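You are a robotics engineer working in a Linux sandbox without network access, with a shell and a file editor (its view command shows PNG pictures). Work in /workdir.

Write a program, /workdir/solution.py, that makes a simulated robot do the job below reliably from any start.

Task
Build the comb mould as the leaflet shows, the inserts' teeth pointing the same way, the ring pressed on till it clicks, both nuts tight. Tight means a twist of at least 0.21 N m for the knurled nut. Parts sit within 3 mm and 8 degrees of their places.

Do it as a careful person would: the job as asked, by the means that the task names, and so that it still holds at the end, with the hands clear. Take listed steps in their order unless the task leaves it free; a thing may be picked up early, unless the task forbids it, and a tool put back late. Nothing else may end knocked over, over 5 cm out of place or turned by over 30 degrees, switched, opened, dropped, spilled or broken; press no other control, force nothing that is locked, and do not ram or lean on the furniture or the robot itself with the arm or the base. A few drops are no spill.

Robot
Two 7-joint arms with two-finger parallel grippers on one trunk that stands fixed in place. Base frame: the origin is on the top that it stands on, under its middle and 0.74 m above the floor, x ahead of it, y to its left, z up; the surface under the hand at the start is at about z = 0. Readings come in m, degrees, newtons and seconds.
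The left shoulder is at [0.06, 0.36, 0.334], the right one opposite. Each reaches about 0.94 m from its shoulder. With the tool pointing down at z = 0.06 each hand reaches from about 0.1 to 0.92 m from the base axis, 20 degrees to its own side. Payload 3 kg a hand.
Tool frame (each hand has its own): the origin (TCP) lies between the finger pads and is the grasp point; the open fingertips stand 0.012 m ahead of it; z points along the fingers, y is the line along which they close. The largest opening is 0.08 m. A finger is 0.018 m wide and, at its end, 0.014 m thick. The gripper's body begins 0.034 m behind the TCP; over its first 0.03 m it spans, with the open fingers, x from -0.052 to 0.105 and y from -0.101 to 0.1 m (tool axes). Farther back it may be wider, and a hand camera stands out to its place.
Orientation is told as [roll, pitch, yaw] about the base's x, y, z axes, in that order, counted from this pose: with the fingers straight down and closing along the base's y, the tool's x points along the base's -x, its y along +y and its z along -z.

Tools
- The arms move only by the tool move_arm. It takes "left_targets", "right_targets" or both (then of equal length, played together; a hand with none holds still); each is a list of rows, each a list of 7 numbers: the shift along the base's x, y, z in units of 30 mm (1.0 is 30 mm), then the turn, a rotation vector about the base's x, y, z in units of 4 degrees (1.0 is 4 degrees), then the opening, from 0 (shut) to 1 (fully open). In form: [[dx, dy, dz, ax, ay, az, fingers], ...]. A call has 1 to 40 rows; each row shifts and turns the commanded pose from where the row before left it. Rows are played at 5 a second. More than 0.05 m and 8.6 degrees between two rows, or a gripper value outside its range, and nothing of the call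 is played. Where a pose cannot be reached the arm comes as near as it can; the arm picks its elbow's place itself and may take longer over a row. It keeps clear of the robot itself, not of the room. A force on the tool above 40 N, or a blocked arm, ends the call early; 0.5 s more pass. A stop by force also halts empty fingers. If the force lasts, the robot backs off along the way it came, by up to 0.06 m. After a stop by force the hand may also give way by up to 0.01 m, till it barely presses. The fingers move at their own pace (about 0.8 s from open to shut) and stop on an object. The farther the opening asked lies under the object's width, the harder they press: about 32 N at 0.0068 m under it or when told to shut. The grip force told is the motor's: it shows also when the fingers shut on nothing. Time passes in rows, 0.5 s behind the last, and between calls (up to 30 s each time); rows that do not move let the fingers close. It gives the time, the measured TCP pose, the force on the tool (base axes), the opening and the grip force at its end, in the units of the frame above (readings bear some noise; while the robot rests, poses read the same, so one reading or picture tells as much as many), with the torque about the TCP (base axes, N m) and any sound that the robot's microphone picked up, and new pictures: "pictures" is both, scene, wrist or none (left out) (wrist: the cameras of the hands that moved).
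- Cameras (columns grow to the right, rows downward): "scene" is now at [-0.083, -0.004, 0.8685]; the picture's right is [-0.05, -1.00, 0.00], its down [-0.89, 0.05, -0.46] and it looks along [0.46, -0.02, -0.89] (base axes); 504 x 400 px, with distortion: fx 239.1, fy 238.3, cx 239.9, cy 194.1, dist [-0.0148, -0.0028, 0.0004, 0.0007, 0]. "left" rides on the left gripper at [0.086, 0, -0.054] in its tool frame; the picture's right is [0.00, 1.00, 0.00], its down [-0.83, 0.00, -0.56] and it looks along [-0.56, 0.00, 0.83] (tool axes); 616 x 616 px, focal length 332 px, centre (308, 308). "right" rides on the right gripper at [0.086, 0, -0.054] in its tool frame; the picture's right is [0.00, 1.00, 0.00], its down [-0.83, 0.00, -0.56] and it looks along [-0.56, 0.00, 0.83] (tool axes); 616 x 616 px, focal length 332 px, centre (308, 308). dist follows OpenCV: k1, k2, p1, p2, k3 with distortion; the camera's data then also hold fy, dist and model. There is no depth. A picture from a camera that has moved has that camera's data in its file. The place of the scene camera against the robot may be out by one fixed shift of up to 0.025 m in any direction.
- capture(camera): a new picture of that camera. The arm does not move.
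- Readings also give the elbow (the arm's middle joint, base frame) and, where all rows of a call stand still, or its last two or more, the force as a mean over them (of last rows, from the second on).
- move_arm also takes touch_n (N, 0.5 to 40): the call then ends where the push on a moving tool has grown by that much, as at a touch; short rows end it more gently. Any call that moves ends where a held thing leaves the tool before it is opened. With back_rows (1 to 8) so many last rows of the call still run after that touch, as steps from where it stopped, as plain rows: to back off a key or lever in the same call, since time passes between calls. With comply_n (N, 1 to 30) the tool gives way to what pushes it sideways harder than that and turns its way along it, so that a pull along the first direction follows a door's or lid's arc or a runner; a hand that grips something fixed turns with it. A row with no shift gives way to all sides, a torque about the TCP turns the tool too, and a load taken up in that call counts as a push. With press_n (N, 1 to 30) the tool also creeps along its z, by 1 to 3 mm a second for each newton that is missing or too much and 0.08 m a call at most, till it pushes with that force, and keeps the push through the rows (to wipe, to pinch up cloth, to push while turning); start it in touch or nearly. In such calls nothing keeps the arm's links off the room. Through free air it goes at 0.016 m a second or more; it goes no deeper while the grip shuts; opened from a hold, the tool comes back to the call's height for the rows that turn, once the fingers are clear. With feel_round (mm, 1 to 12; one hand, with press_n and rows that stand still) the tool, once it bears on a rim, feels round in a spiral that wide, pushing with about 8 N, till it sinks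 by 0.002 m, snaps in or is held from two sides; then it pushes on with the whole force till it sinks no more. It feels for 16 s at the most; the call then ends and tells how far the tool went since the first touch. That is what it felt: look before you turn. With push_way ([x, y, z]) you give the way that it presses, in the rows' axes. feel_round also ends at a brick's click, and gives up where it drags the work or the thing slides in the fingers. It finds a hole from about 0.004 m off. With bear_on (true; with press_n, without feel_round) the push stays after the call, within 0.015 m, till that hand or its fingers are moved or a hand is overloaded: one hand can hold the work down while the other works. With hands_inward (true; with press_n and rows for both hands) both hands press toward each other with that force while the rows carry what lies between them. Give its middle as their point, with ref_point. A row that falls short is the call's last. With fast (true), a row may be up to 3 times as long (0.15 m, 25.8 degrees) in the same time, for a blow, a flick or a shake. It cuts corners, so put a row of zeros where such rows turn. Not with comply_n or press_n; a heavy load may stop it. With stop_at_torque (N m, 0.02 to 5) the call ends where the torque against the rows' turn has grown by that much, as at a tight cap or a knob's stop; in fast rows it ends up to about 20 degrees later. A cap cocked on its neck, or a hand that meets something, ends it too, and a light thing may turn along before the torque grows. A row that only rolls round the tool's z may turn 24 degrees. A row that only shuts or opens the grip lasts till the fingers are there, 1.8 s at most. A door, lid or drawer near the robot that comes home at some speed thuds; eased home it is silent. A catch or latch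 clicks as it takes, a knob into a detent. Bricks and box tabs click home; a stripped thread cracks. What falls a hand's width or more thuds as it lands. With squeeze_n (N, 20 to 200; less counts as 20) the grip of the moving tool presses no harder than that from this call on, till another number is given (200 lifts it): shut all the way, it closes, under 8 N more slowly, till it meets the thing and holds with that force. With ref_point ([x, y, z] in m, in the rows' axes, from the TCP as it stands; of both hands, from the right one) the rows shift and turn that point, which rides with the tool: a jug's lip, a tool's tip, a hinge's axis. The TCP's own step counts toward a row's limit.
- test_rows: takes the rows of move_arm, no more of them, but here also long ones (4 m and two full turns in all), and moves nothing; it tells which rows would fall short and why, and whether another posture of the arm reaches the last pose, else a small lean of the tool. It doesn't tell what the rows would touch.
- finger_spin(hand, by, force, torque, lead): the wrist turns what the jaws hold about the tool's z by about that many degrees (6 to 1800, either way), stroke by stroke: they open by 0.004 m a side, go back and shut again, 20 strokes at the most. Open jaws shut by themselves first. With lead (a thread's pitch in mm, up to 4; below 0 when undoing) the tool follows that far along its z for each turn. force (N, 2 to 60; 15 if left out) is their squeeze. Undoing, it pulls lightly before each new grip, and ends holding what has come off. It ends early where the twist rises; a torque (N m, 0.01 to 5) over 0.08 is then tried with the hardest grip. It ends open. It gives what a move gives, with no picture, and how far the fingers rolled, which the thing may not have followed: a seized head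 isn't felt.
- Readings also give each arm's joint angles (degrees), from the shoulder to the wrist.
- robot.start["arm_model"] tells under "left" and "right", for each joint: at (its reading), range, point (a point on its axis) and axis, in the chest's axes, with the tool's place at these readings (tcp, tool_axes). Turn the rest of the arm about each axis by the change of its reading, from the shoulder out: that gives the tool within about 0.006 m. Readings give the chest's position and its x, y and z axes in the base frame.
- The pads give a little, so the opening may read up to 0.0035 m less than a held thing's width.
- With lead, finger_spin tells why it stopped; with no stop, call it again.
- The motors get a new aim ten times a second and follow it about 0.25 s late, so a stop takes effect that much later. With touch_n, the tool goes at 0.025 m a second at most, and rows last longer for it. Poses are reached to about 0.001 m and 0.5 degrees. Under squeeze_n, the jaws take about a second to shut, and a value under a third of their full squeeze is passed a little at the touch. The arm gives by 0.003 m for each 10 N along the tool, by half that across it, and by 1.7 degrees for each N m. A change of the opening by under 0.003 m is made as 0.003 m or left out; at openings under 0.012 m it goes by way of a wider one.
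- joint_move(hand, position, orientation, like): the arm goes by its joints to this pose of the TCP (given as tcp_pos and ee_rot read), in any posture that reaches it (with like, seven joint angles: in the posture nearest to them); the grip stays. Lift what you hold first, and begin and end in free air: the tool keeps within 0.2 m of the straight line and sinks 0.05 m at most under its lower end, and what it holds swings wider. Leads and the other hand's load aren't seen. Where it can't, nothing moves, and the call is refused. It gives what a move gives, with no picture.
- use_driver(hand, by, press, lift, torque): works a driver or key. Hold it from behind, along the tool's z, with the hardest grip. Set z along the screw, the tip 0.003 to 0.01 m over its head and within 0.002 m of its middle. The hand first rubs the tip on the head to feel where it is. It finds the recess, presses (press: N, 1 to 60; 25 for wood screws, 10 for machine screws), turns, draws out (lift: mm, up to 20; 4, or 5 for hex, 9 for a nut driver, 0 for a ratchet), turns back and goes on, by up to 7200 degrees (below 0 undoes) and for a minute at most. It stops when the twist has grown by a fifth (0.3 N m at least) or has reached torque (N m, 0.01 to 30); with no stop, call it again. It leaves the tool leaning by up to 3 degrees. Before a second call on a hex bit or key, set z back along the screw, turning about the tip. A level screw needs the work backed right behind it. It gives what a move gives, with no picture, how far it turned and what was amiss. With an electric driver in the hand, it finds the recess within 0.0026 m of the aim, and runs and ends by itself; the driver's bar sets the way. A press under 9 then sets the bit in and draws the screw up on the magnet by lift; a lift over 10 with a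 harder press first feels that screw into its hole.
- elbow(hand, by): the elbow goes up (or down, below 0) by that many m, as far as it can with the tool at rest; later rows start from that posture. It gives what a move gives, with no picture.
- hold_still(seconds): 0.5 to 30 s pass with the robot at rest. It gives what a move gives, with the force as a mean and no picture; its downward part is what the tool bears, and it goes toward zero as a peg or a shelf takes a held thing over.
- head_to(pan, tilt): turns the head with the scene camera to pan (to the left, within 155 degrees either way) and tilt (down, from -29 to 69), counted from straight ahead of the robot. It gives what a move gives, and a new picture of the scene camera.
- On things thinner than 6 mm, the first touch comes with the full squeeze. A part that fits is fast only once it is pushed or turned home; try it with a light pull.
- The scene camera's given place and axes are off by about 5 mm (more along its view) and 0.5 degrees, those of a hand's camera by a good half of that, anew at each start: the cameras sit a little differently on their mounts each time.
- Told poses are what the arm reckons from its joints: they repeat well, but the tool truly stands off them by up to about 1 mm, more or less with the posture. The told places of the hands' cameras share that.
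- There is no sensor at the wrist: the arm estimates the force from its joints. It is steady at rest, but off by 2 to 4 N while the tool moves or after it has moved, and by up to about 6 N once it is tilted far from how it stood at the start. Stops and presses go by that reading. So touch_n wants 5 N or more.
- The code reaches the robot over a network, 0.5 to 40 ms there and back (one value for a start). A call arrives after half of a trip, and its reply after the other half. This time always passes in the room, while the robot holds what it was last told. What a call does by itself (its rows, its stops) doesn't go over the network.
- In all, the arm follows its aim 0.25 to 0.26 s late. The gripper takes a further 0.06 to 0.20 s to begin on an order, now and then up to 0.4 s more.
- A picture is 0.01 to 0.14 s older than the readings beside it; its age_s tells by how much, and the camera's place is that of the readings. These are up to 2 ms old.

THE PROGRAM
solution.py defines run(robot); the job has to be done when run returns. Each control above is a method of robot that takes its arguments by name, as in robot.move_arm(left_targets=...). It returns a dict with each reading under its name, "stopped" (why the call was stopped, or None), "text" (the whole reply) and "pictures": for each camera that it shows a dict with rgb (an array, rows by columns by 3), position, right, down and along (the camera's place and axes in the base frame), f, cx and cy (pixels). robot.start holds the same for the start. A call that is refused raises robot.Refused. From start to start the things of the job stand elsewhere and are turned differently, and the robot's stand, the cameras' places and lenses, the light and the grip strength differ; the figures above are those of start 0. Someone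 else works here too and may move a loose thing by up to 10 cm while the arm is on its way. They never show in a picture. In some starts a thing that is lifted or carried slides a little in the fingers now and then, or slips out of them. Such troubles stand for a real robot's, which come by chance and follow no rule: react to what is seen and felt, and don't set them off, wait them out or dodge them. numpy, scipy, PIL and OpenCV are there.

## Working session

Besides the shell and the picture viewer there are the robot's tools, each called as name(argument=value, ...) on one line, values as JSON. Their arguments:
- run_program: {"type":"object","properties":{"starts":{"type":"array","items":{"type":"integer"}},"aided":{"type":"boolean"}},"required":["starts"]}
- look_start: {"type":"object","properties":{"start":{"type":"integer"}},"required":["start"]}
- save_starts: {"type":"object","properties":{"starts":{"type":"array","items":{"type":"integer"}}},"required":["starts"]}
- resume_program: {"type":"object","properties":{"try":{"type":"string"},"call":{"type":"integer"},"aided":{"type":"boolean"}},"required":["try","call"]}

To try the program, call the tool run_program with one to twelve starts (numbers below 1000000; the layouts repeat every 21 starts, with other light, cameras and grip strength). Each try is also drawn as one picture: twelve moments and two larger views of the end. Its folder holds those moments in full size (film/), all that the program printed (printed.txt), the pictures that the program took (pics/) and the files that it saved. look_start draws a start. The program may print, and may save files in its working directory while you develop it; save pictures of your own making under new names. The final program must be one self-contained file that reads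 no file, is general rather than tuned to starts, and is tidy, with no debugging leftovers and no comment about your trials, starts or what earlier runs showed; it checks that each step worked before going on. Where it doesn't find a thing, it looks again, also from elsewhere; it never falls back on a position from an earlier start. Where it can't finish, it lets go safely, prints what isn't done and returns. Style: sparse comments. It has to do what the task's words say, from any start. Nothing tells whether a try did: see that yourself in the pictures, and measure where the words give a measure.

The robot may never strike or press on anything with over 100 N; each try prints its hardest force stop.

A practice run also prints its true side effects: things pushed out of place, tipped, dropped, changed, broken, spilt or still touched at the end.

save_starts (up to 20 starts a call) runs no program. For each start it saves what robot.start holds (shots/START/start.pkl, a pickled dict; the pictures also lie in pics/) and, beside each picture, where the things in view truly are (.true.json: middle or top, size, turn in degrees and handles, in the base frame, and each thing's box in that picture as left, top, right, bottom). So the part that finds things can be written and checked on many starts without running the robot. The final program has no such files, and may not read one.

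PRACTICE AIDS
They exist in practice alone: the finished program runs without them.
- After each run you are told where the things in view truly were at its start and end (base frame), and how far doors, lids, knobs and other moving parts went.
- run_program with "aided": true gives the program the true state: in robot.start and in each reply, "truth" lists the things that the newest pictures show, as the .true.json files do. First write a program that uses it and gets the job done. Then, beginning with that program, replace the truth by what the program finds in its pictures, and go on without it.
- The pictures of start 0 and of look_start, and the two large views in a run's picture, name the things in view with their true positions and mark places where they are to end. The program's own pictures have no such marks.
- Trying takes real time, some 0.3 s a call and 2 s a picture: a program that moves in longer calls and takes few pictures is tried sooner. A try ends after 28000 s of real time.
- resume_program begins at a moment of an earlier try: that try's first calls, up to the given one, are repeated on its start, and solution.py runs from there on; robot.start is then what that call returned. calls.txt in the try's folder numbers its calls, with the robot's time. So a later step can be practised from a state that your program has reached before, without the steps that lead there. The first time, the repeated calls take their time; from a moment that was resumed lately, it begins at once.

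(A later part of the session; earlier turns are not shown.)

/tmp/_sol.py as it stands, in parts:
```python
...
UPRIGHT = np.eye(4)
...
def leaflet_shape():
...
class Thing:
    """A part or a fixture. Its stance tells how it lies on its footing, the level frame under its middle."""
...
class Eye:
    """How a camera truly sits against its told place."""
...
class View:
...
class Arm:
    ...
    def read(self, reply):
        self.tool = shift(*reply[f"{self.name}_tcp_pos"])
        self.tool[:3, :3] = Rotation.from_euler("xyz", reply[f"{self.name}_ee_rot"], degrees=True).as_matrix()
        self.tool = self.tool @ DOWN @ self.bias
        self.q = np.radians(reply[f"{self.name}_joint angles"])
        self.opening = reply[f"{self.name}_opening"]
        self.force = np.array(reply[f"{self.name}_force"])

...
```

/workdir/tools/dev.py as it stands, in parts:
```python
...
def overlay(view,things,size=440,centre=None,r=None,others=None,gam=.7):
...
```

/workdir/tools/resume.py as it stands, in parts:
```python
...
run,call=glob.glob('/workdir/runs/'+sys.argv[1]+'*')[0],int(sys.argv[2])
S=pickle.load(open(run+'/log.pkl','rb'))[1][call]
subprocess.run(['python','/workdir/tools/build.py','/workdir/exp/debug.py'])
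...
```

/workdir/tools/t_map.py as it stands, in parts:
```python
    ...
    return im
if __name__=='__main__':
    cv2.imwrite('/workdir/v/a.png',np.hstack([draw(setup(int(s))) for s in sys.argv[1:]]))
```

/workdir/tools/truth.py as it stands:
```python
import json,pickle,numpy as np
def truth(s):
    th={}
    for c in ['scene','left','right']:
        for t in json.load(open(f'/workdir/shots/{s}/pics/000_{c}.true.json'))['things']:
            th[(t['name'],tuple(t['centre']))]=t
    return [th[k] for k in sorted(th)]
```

run_program(starts=[4])

```text
start 4: the program ran to its end; ended at 1226 s after 864 calls; force stops 0; side effects: none; picture: runs/014_start4/film.png
truly, at the start (base frame, m): mould base middle [0.708, -0.175, 0.049], turned 145.0 degrees; ejector plate middle [0.345, 0.007, 0.024], turned -26.0 degrees; spacer block middle [0.136, -0.165, 0.016], turned 3.0 degrees; return spring middle [0.491, -0.073, 0.011], turned -82.0 degrees; spacer block middle [0.185, -0.02, 0.016], turned 34.0 degrees; cavity plate middle [0.324, 0.137, 0.008], turned -25.0 degrees; brass comb insert middle [0.434, -0.09, 0.007], turned 36.0 degrees; copper comb insert middle [0.308, -0.151, 0.007], turned -154.0 degrees; guide bush middle [0.439, -0.156, 0.007], turned 51.0 degrees; guide bush middle [0.646, 0.059, 0.007], turned -76.0 degrees; top plate middle [0.761, 0.108, 0.01], turned 8.0 degrees; sprue bush middle [0.781, 0.214, 0.012], turned 41.0 degrees; locating ring middle [0.57, 0.015, 0.006], turned -31.0 degrees; knurled nut middle [0.606, 0.119, 0.008], turned -12.0 degrees; knurled nut middle [0.454, 0.124, 0.008], turned -69.0 degrees; leaflet middle [0.459, 0.32, 0.133], turned -3.0 degrees
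truly, at the end (base frame, m): mould base middle [0.708, -0.175, 0.049], turned 145.0 degrees; ejector plate middle [0.708, -0.176, 0.04], turned -35.0 degrees; spacer block middle [0.762, -0.214, 0.032], turned 145.0 degrees; spacer block middle [0.654, -0.138, 0.032], turned 145.0 degrees; cavity plate middle [0.708, -0.176, 0.056], turned -35.0 degrees; top plate middle [0.708, -0.176, 0.074], turned -35.0 degrees; sprue bush middle [0.708, -0.176, 0.085], turned -122.0 degrees; locating ring middle [0.528, -0.059, 0.006], turned -121.0 degrees; knurled nut middle [0.606, 0.119, 0.008], turned -12.0 degrees; knurled nut middle [0.454, 0.124, 0.008], turned -69.0 degrees; bush stand middle [0.795, 0.035, 0.007], turned 0.0 degrees; leaflet middle [0.459, 0.32, 0.133], turned -3.0 degrees
143 ejector: the ejector slipped out
163 ejector: the ejector slipped out
534 top: the top slipped out
640 sprue: the sprue doesn't go down to its seat
657 sprue: the sprue has moved a little
694 sprue: the sprue doesn't go down to its seat
711 sprue: the sprue has moved a little
765 ring: the ring has moved a little
790 ring: the ring has moved a little
853 ring: the ring has moved a little
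863 not done: ring
864 sture)["stopped"]
              ~~~~~~~~~~^^^^^^^^^
  File "solution.py", line 933, in swing
    return self.call("joint_move", pose @ self.bias, hand=self.name, position=pose[:3, 3].tolist(),
           ~~~~~~~~~^^^^^^^^^^^^^^^^^^^^^^^^^^^^^^^^^^^^^^^^^^^^^^^^^^^^^^^^^^^^^^^^^^^^^^^^^^^^^^^
                     orientation=angles.tolist(), like=np.degrees(q).tolist())
                     ^^^^^^^^^^^^^^^^^^^^^^^^^^^^^^^^^^^^^^^^^^^^^^^^^^^^^^^^^
  File "solution.py", line 891, in call
    self.cell.lose(thing, "slipped out")
    ~~~~~~~~~~~~~~^^^^^^^^^^^^^^^^^^^^^^
  File "solution.py", line 1100, in lose
    raise Trouble(f"the {thing.kind} {how}")
<run_path>.Trouble: the ring slipped out

real s 829
```

```bash
cd /workdir/runs/014_start4 && grep -v checkpoint notes.txt | grep -v ' base 0\| host 0' | cut -c1-135 | head -210
```

```text
59 found 17 [(array([-2.4,  1.3, -4.5]), array([-0.3, -0.5,  0.5])), (array([ 1.3, -5. ,  4.1]), array([ 0. ,  0. , -0.1]))]
59 == spacer ('direct', 'right', 3.1, np.float64(0.0))
66 see spacer 0.90 [185.3 -20.7   0.3]
73 grip 0.98  (0.0 -0.0 0.4|-0.1 -0.5 0.1) (-0.2 0.1 0.4|-0.0 -0.1 0.0)
77 grip 0.98  (0.0 -0.0 0.4|-0.1 -0.5 0.1) (-0.2 -0.4 0.2|-0.2 0.2 0.1)
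79 down [0.1 0.4 0.3] [-1.  -1.2 -0.6]
92 SEAT 0.96 (0.0 0.5 0.3|0.2 0.1 -0.2)
92 == spacer ('direct', 'right', 3.8, np.float64(0.0))
99 see spacer 0.95 [ 135.4 -165.6    0.2]
110 grip 0.97  (-1.1 0.0 -0.3|0.2 -0.2 -0.3) (0.1 -0.6 0.0|-0.1 0.0 0.2)
114 grip 0.93  (-1.1 0.0 -0.2|0.1 0.1 -0.3) (-0.0 0.1 0.0|0.1 -0.2 -0.2)
116 down [ 0.7  0.5 63. ] [-0.6 -0.6  0.3]
117 felt [ 0.3  0.5 -1.1] ): it sank and bears again, or i
130 SEAT 0.94 (-0.4 -0.2 -0.0|-0.2 -0.2 0.4)
130 == ejector ('direct', 'right', 2.1, np.float64(0.0))
138 see ejector 0.83 [345.5   6.1   0.4]
143 stopped joint_move stopped (right hand): the held thing left the tool; the commanded pose is now the measured one
143 PRINT ejector: the ejector slipped out
150 == ejector ('direct', 'right', 2.4, np.float64(0.0))
158 see ejector 0.79 [358.6  11.3   0.2]
163 stopped joint_move stopped (right hand): the held thing left the tool; the commanded pose is now the measured one
163 SOUND ['heard: thud']
163 PRINT ejector: the ejector slipped out
172 == ejector ('direct', 'right', 2.1, np.float64(0.0))
179 see ejector 0.86 [716.1 -34.6   0.5]
192 grip 0.77 [-0.5  4.   0. ] (-0.5 -0.0 4.0|0.2 0.1 0.1) (-0.2 -0.0 0.4|0.1 -0.1 0.0)
201 grip 0.78  (-0.2 0.0 0.1|-0.1 -0.0 -0.1) (-0.1 0.1 0.3|0.1 -0.0 -0.2)
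205 grip 0.84  (0.1 0.1 -0.0|0.0 -0.0 -0.1) (0.4 0.1 0.1|-0.0 -0.0 -0.2)
207 down [-0.4  0.3 -0. ] [-2.1  1.5  1.3]
220 SEAT 0.90 (-0.0 -0.2 -0.1|-0.1 -0.2 -0.1)
220 == spring ('direct', 'right', 4.8, np.float64(0.018000000000000002))
228 see spring 0.79 [490.5 -73.9   1. ]
238 grip 0.35  (-0.0 0.2 0.0|0.1 0.2 0.0) (-0.2 -0.3 0.1|-0.2 0.0 -0.1)
242 grip 0.30  (-0.1 0.1 0.0|0.0 0.2 0.0) (-0.2 -0.1 0.1|-0.1 0.2 -0.1)
244 down [-0.4  0.1 17.5] [-0.3  0.9  0.2]
257 SEAT 0.75 (0.3 0.5 0.4|-0.0 -0.3 -0.3)
257 == spring ('fetch', 'left', 0.7, None)
265 see spring 0.75 [ 289.4 -245.5    0.2]
272 grip 0.48  (-0.2 0.1 0.1|0.0 0.3 0.0) (0.3 -0.1 0.1|-0.1 -0.2 0.1)
275 put down -0.161
277 == spring ('direct', 'right', 5.0, np.float64(0.018000000000000002))
285 see spring 0.82 [450.6  13.9   0.5]
295 grip 0.46  (-0.4 0.1 0.1|0.1 0.4 0.0) (0.0 -0.1 -0.2|-0.1 -0.1 -0.2)
299 grip 0.52  (-0.1 0.2 0.1|0.1 0.3 -0.0) (-0.1 -0.1 -0.5|-0.2 -0.1 -0.2)
301 down [ 0.2  0.1 17.8] [-0.5  0.3  0.8]
314 SEAT 0.76 (-0.0 0.7 -0.2|0.7 -0.9 0.3)
314 == cavity ('direct', 'right', 1.2, np.float64(0.0))
321 see cavity 0.91 [323.9 136.2   0.8]
334 grip 0.87  (-0.0 0.0 0.3|0.1 0.2 0.1) (-0.4 0.1 -0.3|0.1 -0.0 -0.2)
338 grip 0.87  (0.0 0.0 0.3|0.1 0.2 0.1) (-0.5 0.0 -0.2|0.1 0.1 -0.0)
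340 down [ 0.5  0.4 31.6] [-1.5 -1.5 -1. ]
341 felt [ 0.5  1.1 -0.3] ): it sank and bears again, or i
354 SEAT 0.80 (-0.6 -0.3 0.1|0.2 -0.1 0.0)
354 == brass ('direct', 'right', 3.0, np.float64(0.0))
361 see brass 0.84 [433.8 -91.    1.1]
372 grip 0.82  (-0.2 0.2 0.4|0.0 0.1 -0.1) (-0.1 -0.3 -0.4|-0.0 -0.0 -0.2)
376 grip 0.80  (-0.0 0.2 0.4|0.1 0.3 -0.1) (-0.4 -0.6 -0.1|0.0 0.0 0.2)
378 down [0.  0.3 0. ] [-4.6 -0.7  3.3]
391 SEAT 0.86 (0.3 -0.1 -0.1|-0.8 0.5 -0.4)
391 == copper ('direct', 'right', 3.4, np.float64(0.0))
398 see copper 0.88 [ 307.7 -151.5    0.8]
409 grip 0.79  (-0.0 -0.2 0.2|-0.1 -0.0 -0.1) (0.1 0.2 -0.1|-0.1 0.1 0.0)
413 grip 0.81  (0.1 -0.2 0.1|-0.1 -0.1 -0.1) (-0.2 0.2 0.2|-0.2 0.1 0.0)
415 down [-0.2  0.1 -0.1] [-2.3 -0.6  2.1]
428 SEAT 0.83 (-0.0 -0.1 0.1|-0.5 0.1 0.1)
428 == bush ('direct', 'right', 2.6, np.float64(0.0))
436 see bush 0.75 [ 438.5 -156.6    0.6]
446 grip 0.76  (-0.5 -0.0 0.2|0.0 0.9 0.0) (-0.6 0.3 0.1|-0.0 0.1 0.1)
450 grip 0.76  (-0.5 -0.0 0.2|0.0 0.8 0.0) (-0.0 0.5 -0.3|0.1 0.1 0.0)
452 down [0.4 0.4 0.1] [-1.2 -1.1  4. ]
465 SEAT 0.78 (-0.2 -0.2 0.8|0.1 -1.5 -0.1)
465 == bush ('direct', 'right', 2.8, np.float64(0.0))
472 see bush 0.83 [645.6  58.2   0.7]
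482 grip 0.76  (-0.2 0.0 0.4|-0.0 0.5 -0.0) (-0.5 -1.3 0.1|0.0 0.0 0.0)
486 grip 0.69  (-0.1 0.1 0.3|-0.0 0.0 -0.0) (0.3 0.1 -0.1|0.1 0.0 0.0)
488 down [ 0.4  0.4 -0.2] [-3.2 -1.3  3.9]
501 SEAT 0.75 (-0.1 -0.1 0.5|-0.1 1.4 -0.5)
501 == top ('fetch', 'left', 1.1, None)
509 see top 0.93 [761.2 107.5  -0.5]
516 grip 0.91 [0. 5. 0.] (-0.1 0.1 5.0|0.1 0.0 0.0) (0.1 0.2 0.5|0.0 0.0 -0.1)
519 put down -0.499
521 == top ('direct', 'right', 2.1, np.float64(0.0))
529 see top 0.90 [411.2 -66.9   0.6]
534 stopped joint_move stopped (right hand): the held thing left the tool; the commanded pose is now the measured one
534 PRINT top: the top slipped out
544 == top ('direct', 'right', 1.9, np.float64(0.0))
551 see top 0.92 [423.4 -64.    0.5]
564 grip 0.90  (0.2 0.0 0.1|0.2 0.1 0.0) (0.3 0.0 0.2|-0.1 -0.1 -0.1)
568 grip 0.89  (0.2 -0.0 0.1|0.1 0.1 0.0) (-0.4 0.2 -0.2|0.1 0.0 -0.0)
570 down [ 0.2  0.5 -0.3] [-1.6 -0.2 -0.3]
583 SEAT 0.90 (0.6 -0.2 0.1|-0.3 -0.1 -0.0)
583 == sprue ('fetch', 'left', 1.6, None)
591 see sprue 0.71 [780.2 214.3   0.3]
598 grip 0.58  (0.1 -0.1 0.2|-0.1 -0.2 -0.0) (-0.2 0.2 -0.0|-0.2 0.0 -0.2)
601 put down 0.316
603 == sprue ('direct', 'right', 3.0, np.float64(0.0))
611 see sprue 0.68 [451.4  14.3  -0.3]
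621 grip 0.55 [-7.5  4.  -7.5] (-7.9 -0.1 4.2|-0.0 -6.8 0.0) (-0.3 -0.4 0.1|-0.2 -0.1 0.1)
627 grip 0.53  (0.0 0.0 0.0|0.1 0.3 0.0) (-0.1 0.1 0.2|0.1 0.0 0.0)
631 grip 0.55  (0.1 0.0 -0.0|0.1 0.2 0.0) (0.0 -0.6 -0.3|-0.1 -0.1 -0.0)
633 down [0.5 0.5 3.5] [-1.4 -1.8 -0.5]
634 felt [ 2.2 -2.2  3. ] 
635 down [ 1.8 -2.6  2.9] [-2.6 -0.7  0.7]
636 felt [ 3.6 -4.8  2.6] 
637 down [ 2.9 -5.3  2.7] [-1.  -1.2  0.8]
638 felt [ 4.1 -8.3  2.8] 
639 down [ 3.3 -8.6  2.9] [-1.1 -1.1 -0.2]
640 felt [  6.1 -10.4   2.8] 
640 PRINT sprue: the sprue doesn't go down to its seat
645 grip 0.41  (0.3 -0.0 -0.3|0.0 0.1 0.0) (-0.1 -0.5 0.2|-0.0 0.0 -0.2)
648 put down -3.2
650 == sprue ('direct', 'right', 2.8, np.float64(0.0))
657 see sprue 0.69 [485.1 -70.6  -0.3]
657 PRINT sprue: the sprue has moved a little
657 == sprue ('direct', 'right', 2.8, np.float64(0.0))
663 see sprue 0.66 [484.8 -71.    0.3]
674 grip 0.51 [ -7.5   8.  -10. ] (-8.0 -0.1 8.2|-0.0 -8.6 0.0) (-0.2 -0.1 -0.3|-0.2 0.1 -0.1)
681 grip 0.51  (-0.1 -0.0 -0.1|-0.0 0.2 -0.0) (0.1 -0.5 -0.1|-0.0 -0.2 0.2)
685 grip 0.55  (-0.2 0.0 -0.1|-0.0 0.6 -0.0) (0.1 0.0 -0.3|-0.0 -0.0 0.1)
687 down [-0.4  0.1  3.1] [-2.3 -0.6  0.8]
688 felt [ 2.1 -1.6  2.5] 
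689 down [ 0.9 -2.6  2.5] [-1.1 -0.2  0.6]
690 felt [ 1.8 -5.3  2.6] 
691 down [ 1.2 -5.8  2.4] [-0.1 -0.7  1.1]
692 felt [ 3.2 -8.1  2.4] 
693 down [ 2.5 -8.2  2.6] [-0.5 -0.8  0.5]
694 felt [  4.1 -11.6   2.2] 
694 PRINT sprue: the sprue doesn't go down to its seat
699 grip 0.49  (-0.1 -0.1 -0.4|-0.1 0.5 -0.0) (-0.3 -0.5 -0.4|-0.1 0.2 0.1)
702 put down -3.21
704 == sprue ('direct', 'right', 2.8, np.float64(0.0))
711 see sprue 0.71 [483.6 -69.    0.3]
711 PRINT sprue: the sprue has moved a little
711 == sprue ('direct', 'right', 2.8, np.float64(0.0))
717 see sprue 0.67 [483.2 -69.3   0.7]
728 grip 0.50 [ -8.    5.  -12.5] (-7.8 0.0 4.7|0.0 -10.2 0.0) (0.3 0.2 -0.0|0.0 -0.1 0.1)
735 grip 0.51  (-0.2 -0.1 -0.0|0.0 0.6 0.0) (0.1 -0.0 -0.6|0.1 -0.1 -0.1)
739 grip 0.53  (-0.1 -0.1 -0.1|0.0 0.5 0.0) (-0.2 -0.2 -0.3|-0.0 -0.0 -0.1)
741 down [-0.3  0.4  3.6] [-1.   0.3  0.2]
742 felt [-3.1  0.8  3.1] 
743 down [-3.1 -0.3  3.3] [-0.9 -0.3 -0.5]
744 felt [-6.7 -1.9 -7.9] ): it sank and bears again, or i
757 SEAT 0.70 (0.4 0.2 -2.2|0.9 -1.5 -1.8)
757 == ring ('fetch', 'right', 0.5, None)
765 see ring 0.88 [569.7  14.6   0. ]
765 PRINT ring: the ring has moved a little
765 == ring ('fetch', 'right', 0.5, None)
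771 see ring 0.84 [569.8  14.6   0.5]
778 grip 0.70  (-0.6 -0.1 0.5|0.0 0.6 -0.0) (0.1 -0.3 -0.2|-0.1 -0.1 0.1)
781 put down -0.0385
783 == ring ('fetch', 'right', 0.5, None)
790 see ring 0.69 [528.7 -26.1   0.9]
790 PRINT ring: the ring has moved a little
790 == ring ('fetch', 'right', 0.5, None)
796 see ring 0.77 [528.9 -26.    0.3]
803 grip 0.74  (-0.9 -0.1 0.5|0.1 0.6 -0.0) (0.3 0.1 0.1|0.1 -0.1 0.2)
806 put down 0.204
808 == ring ('fetch', 'right', 0.5, None)
815 see ring 0.77 [490.9 -25.6   0.3]
822 grip 0.72  (-1.0 -0.1 0.2|-0.0 0.1 -0.0) (-0.7 -0.3 0.4|-0.1 -0.1 -0.1)
825 put down -0.0465
827 == ring ('fetch', 'right', 0.5, None)
834 see ring 0.75 [491.1 -25.8   0.2]
841 grip 0.71  (-1.0 -0.1 0.2|-0.1 0.0 -0.0) (0.2 0.0 0.1|0.0 0.1 -0.1)
844 put down 0.0924
846 == ring ('fetch', 'right', 0.5, None)
853 see ring 0.76 [490.4 -26.1   0.6]
853 PRINT ring: the ring has moved a little
853 == ring ('fetch', 'right', 0.5, None)
859 see ring 0.75 [490.4 -26.1   0.3]
863 PRINT not done: ring
864 stopped joint_move stopped (right hand): the held thing left the tool; the commanded pose is now the measured one
864 PRINT sture)["stopped"]
              ~~~~~~~~~~^^^^^^^^^
  File "solution.py", line 933, in swing
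    return self.call("joint_move", pose @ self.bias, hand=self.name, position=pose[:3, 3].tolist(),
           ~~~~~~~~~^^^^^^^^^^^^^^^^^^^^^^^^^^^^^^^^^^^^^^^^^^^^^^^^^^^^^^^^^^^^^^^^^^^^^^^^^^^^^^^
                     orientation=angles.tolist(), like=np.degrees(q).tolist())
                     ^^^^^^^^^^^^^^^^^^^^^^^^^^^^^^^^^^^^^^^^^^^^^^^^^^^^^^^^^
  File "solution.py", line 891, in call
    self.cell.lose(thing, "slipped out")
    ~~~~~~~~~~~~~~^^^^^^^^^^^^^^^^^^^^^^
  File "solution.py", line 1100, in lose
    raise Trouble(f"the {thing.kind} {how}")
<run_path>.Trouble: the ring slipped out
```

```bash
cd /workdir
cat > tools/show.py <<'E'
from dev import *
def load(run):
    run=glob.glob('/workdir/runs/'+run+'*')[0]; L,S=pickle.load(open(run+'/log.pkl','rb')); return run,L,S
def pic_of(run,call):
    off=0
    if os.path.exists(run+'/offset'): off=int(open(run+'/offset').read())
    f=glob.glob(run+'/pics/%03d_[lr]*.png'%(call-off)); return cv2.imread(f[0])[...,::-1]
def view_of(run,d):
    e=Eye(); e.error=d['error'].copy(); e.sighted=e.error.copy(); t=d['told']
    v=View(dict(right=t[:3,0],down=t[:3,1],along=t[:3,2],position=t[:3,3],f=d['focal'][0],fy=d['focal'][1],cx=d['middle'][0]+.5,cy=d['middle'][1]+.5,rgb=pic_of(run,d['call'])),e,d['mount'])
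    v.blind=d['blind']; v.call=d['call']; return v
def entry(run,e):
    O=[Thing(k,p,leaflet_shape() if k=='leaflet' else None) for k,p in e['others']]
    st=e['stance']; return [view_of(run,d) for d in e['views']],Thing(e['kind'],e['after'].copy(),stance=UPRIGHT if np.allclose(st,UPRIGHT) else st),O
def sheet(ims,name='a',cols=4):
    ims=list(ims); ims+=[ims[0]*0]*(-len(ims)%cols if len(ims)>cols else 0)
    cv2.imwrite('/workdir/v/%s.jpg'%name,np.vstack([np.hstack(ims[i:i+cols]) for i in range(0,len(ims),cols)])[...,::-1],[1,90])
if __name__=='__main__':
    run,L,S=load(sys.argv[1]); ims=[]
    for a in sys.argv[2:]:
        c,k,*o=a.split(':'); e=[e for e in L if e['call']==int(c) and e['kind']==k][-1]
        V,t,O=entry(run,e)
        if 'b' in o: t.pose=e['before']
        for v in V if 'a' in o else V[-1:]:
            im=overlay(v,[t],400,others=O); cv2.putText(im,'%s %.2f'%(a,e['rating']),(3,16),0,.55,(255,255,0),2); ims.append(im)
    sheet(ims)
E
cd tools && python show.py 014 598:sprue 611:sprue:a 621:sprue 645:sprue 757:sprue:a 238:spring 778:ring 446:bush 765:ring
```

```text
Traceback (most recent call last):
  File "/workdir/tools/show.py", line 22, in <module>
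    V,t,O=entry(run,e)
          ~~~~~^^^^^^^
  File "/workdir/tools/show.py", line 14, in entry
    st=e['stance']; return [view_of(run,d) for d in e['views']],Thing(e['kind'],e['after'].copy(),stance=UPRIGHT if np.allclose(st,UPRIGHT) else st),O
                            ~~~~~~~^^^^^^^
  File "/workdir/tools/show.py", line 10, in view_of
    v=View(dict(right=t[:3,0],down=t[:3,1],along=t[:3,2],position=t[:3,3],f=d['focal'][0],fy=d['focal'][1],cx=d['middle'][0]+.5,cy=d['middle'][1]+.5,rgb=pic_of(run,d['call'])),e,d['mount'])
                                                                                                                                                         ~~~~~~^^^^^^^^^^^^^^^
  File "/workdir/tools/show.py", line 7, in pic_of
    f=glob.glob(run+'/pics/%03d_[lr]*.png'%(call-off)); return cv2.imread(f[0])[...,::-1]
                                                                          ~^^^
IndexError: list index out of range
```

View /workdir/v/a.jpg

```text
The path /workdir/v/a.jpg does not exist. Please provide a valid path.
```

```bash
cd /workdir/runs/014_start4; ls pics | grep png | tr '\n' ' ' | cut -c1-1500; ls pics | wc -l; du -sh .; df -h /workdir | tail -1
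```

```text
000_left.png 000_right.png 000_scene.png 005_left.png 009_left.png 013_left.png 016_left.png 020_left.png 023_left.png 027_left.png 030_left.png 035_right.png 039_right.png 042_right.png 046_right.png 049_right.png 053_right.png 057_right.png 060_right.png 064_right.png 067_right.png 071_right.png 076_right.png 080_right.png 088_right.png 092_right.png 099_right.png 102_right.png 106_right.png 109_right.png 114_right.png 117_right.png 126_right.png 129_right.png 134_right.png 142_right.png 145_right.png 148_right.png 152_right.png 157_right.png 160_right.png 171_left.png 174_left.png 180_right.png 183_right.png 193_left.png 199_right.png 203_right.png 206_right.png 214_right.png 217_right.png 220_right.png 224_right.png 227_right.png 230_right.png 234_right.png 241_right.png 244_right.png 247_right.png 250_right.png 255_right.png 259_right.png 266_right.png 269_right.png 274_right.png 280_right.png 283_right.png 286_right.png 289_right.png 295_left.png 298_left.png 305_left.png 316_right.png 319_right.png 327_right.png 330_right.png 334_right.png 340_right.png 343_right.png 347_right.png 350_right.png 354_right.png 357_right.png 364_right.png 368_right.png 371_right.png 375_right.png 382_right.png 385_right.png 388_right.png 392_right.png 396_right.png 399_right.png 407_right.png 410_right.png 415_right.png 421_right.png 424_right.png 427_right.png 430_right.png 434_right.png 437_right.png 446_right.png 449_right.png 453_right.png 459_right.png 462_right.png 465_right.png 468
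398
95M	.
/dev/vda        252G  1.9G   80G   3% /
```

```bash
cd /workdir && ls && wc -l src/* tools/* exp/*
```

```text
exp
pics
runs
shots
solution.py
src
start0
tools
v
    87 src/a_geom.py
   141 src/b_shapes.py
   235 src/c_vision.py
   146 src/d_find.py
   237 src/e_arm.py
   269 src/f_cell.py
   147 src/g_plan.py
    89 src/h_work.py
   248 src/i_do.py
    31 tools/base.py
     5 tools/build.py
    59 tools/dev.py
    11 tools/fake.py
    19 tools/layouts.py
     1 tools/plan_all.sh
    23 tools/plot.py
    31 tools/rect.py
     9 tools/resume.py
    26 tools/show.py
    13 tools/t_arm.py
    14 tools/t_bench.py
    18 tools/t_fit.py
    10 tools/t_map.py
    32 tools/t_plan.py
    15 tools/t_plate.py
    15 tools/t_post.py
    13 tools/t_why.py
     7 tools/truth.py
    76 exp/debug.py
    19 exp/survey.py
  2046 total
```

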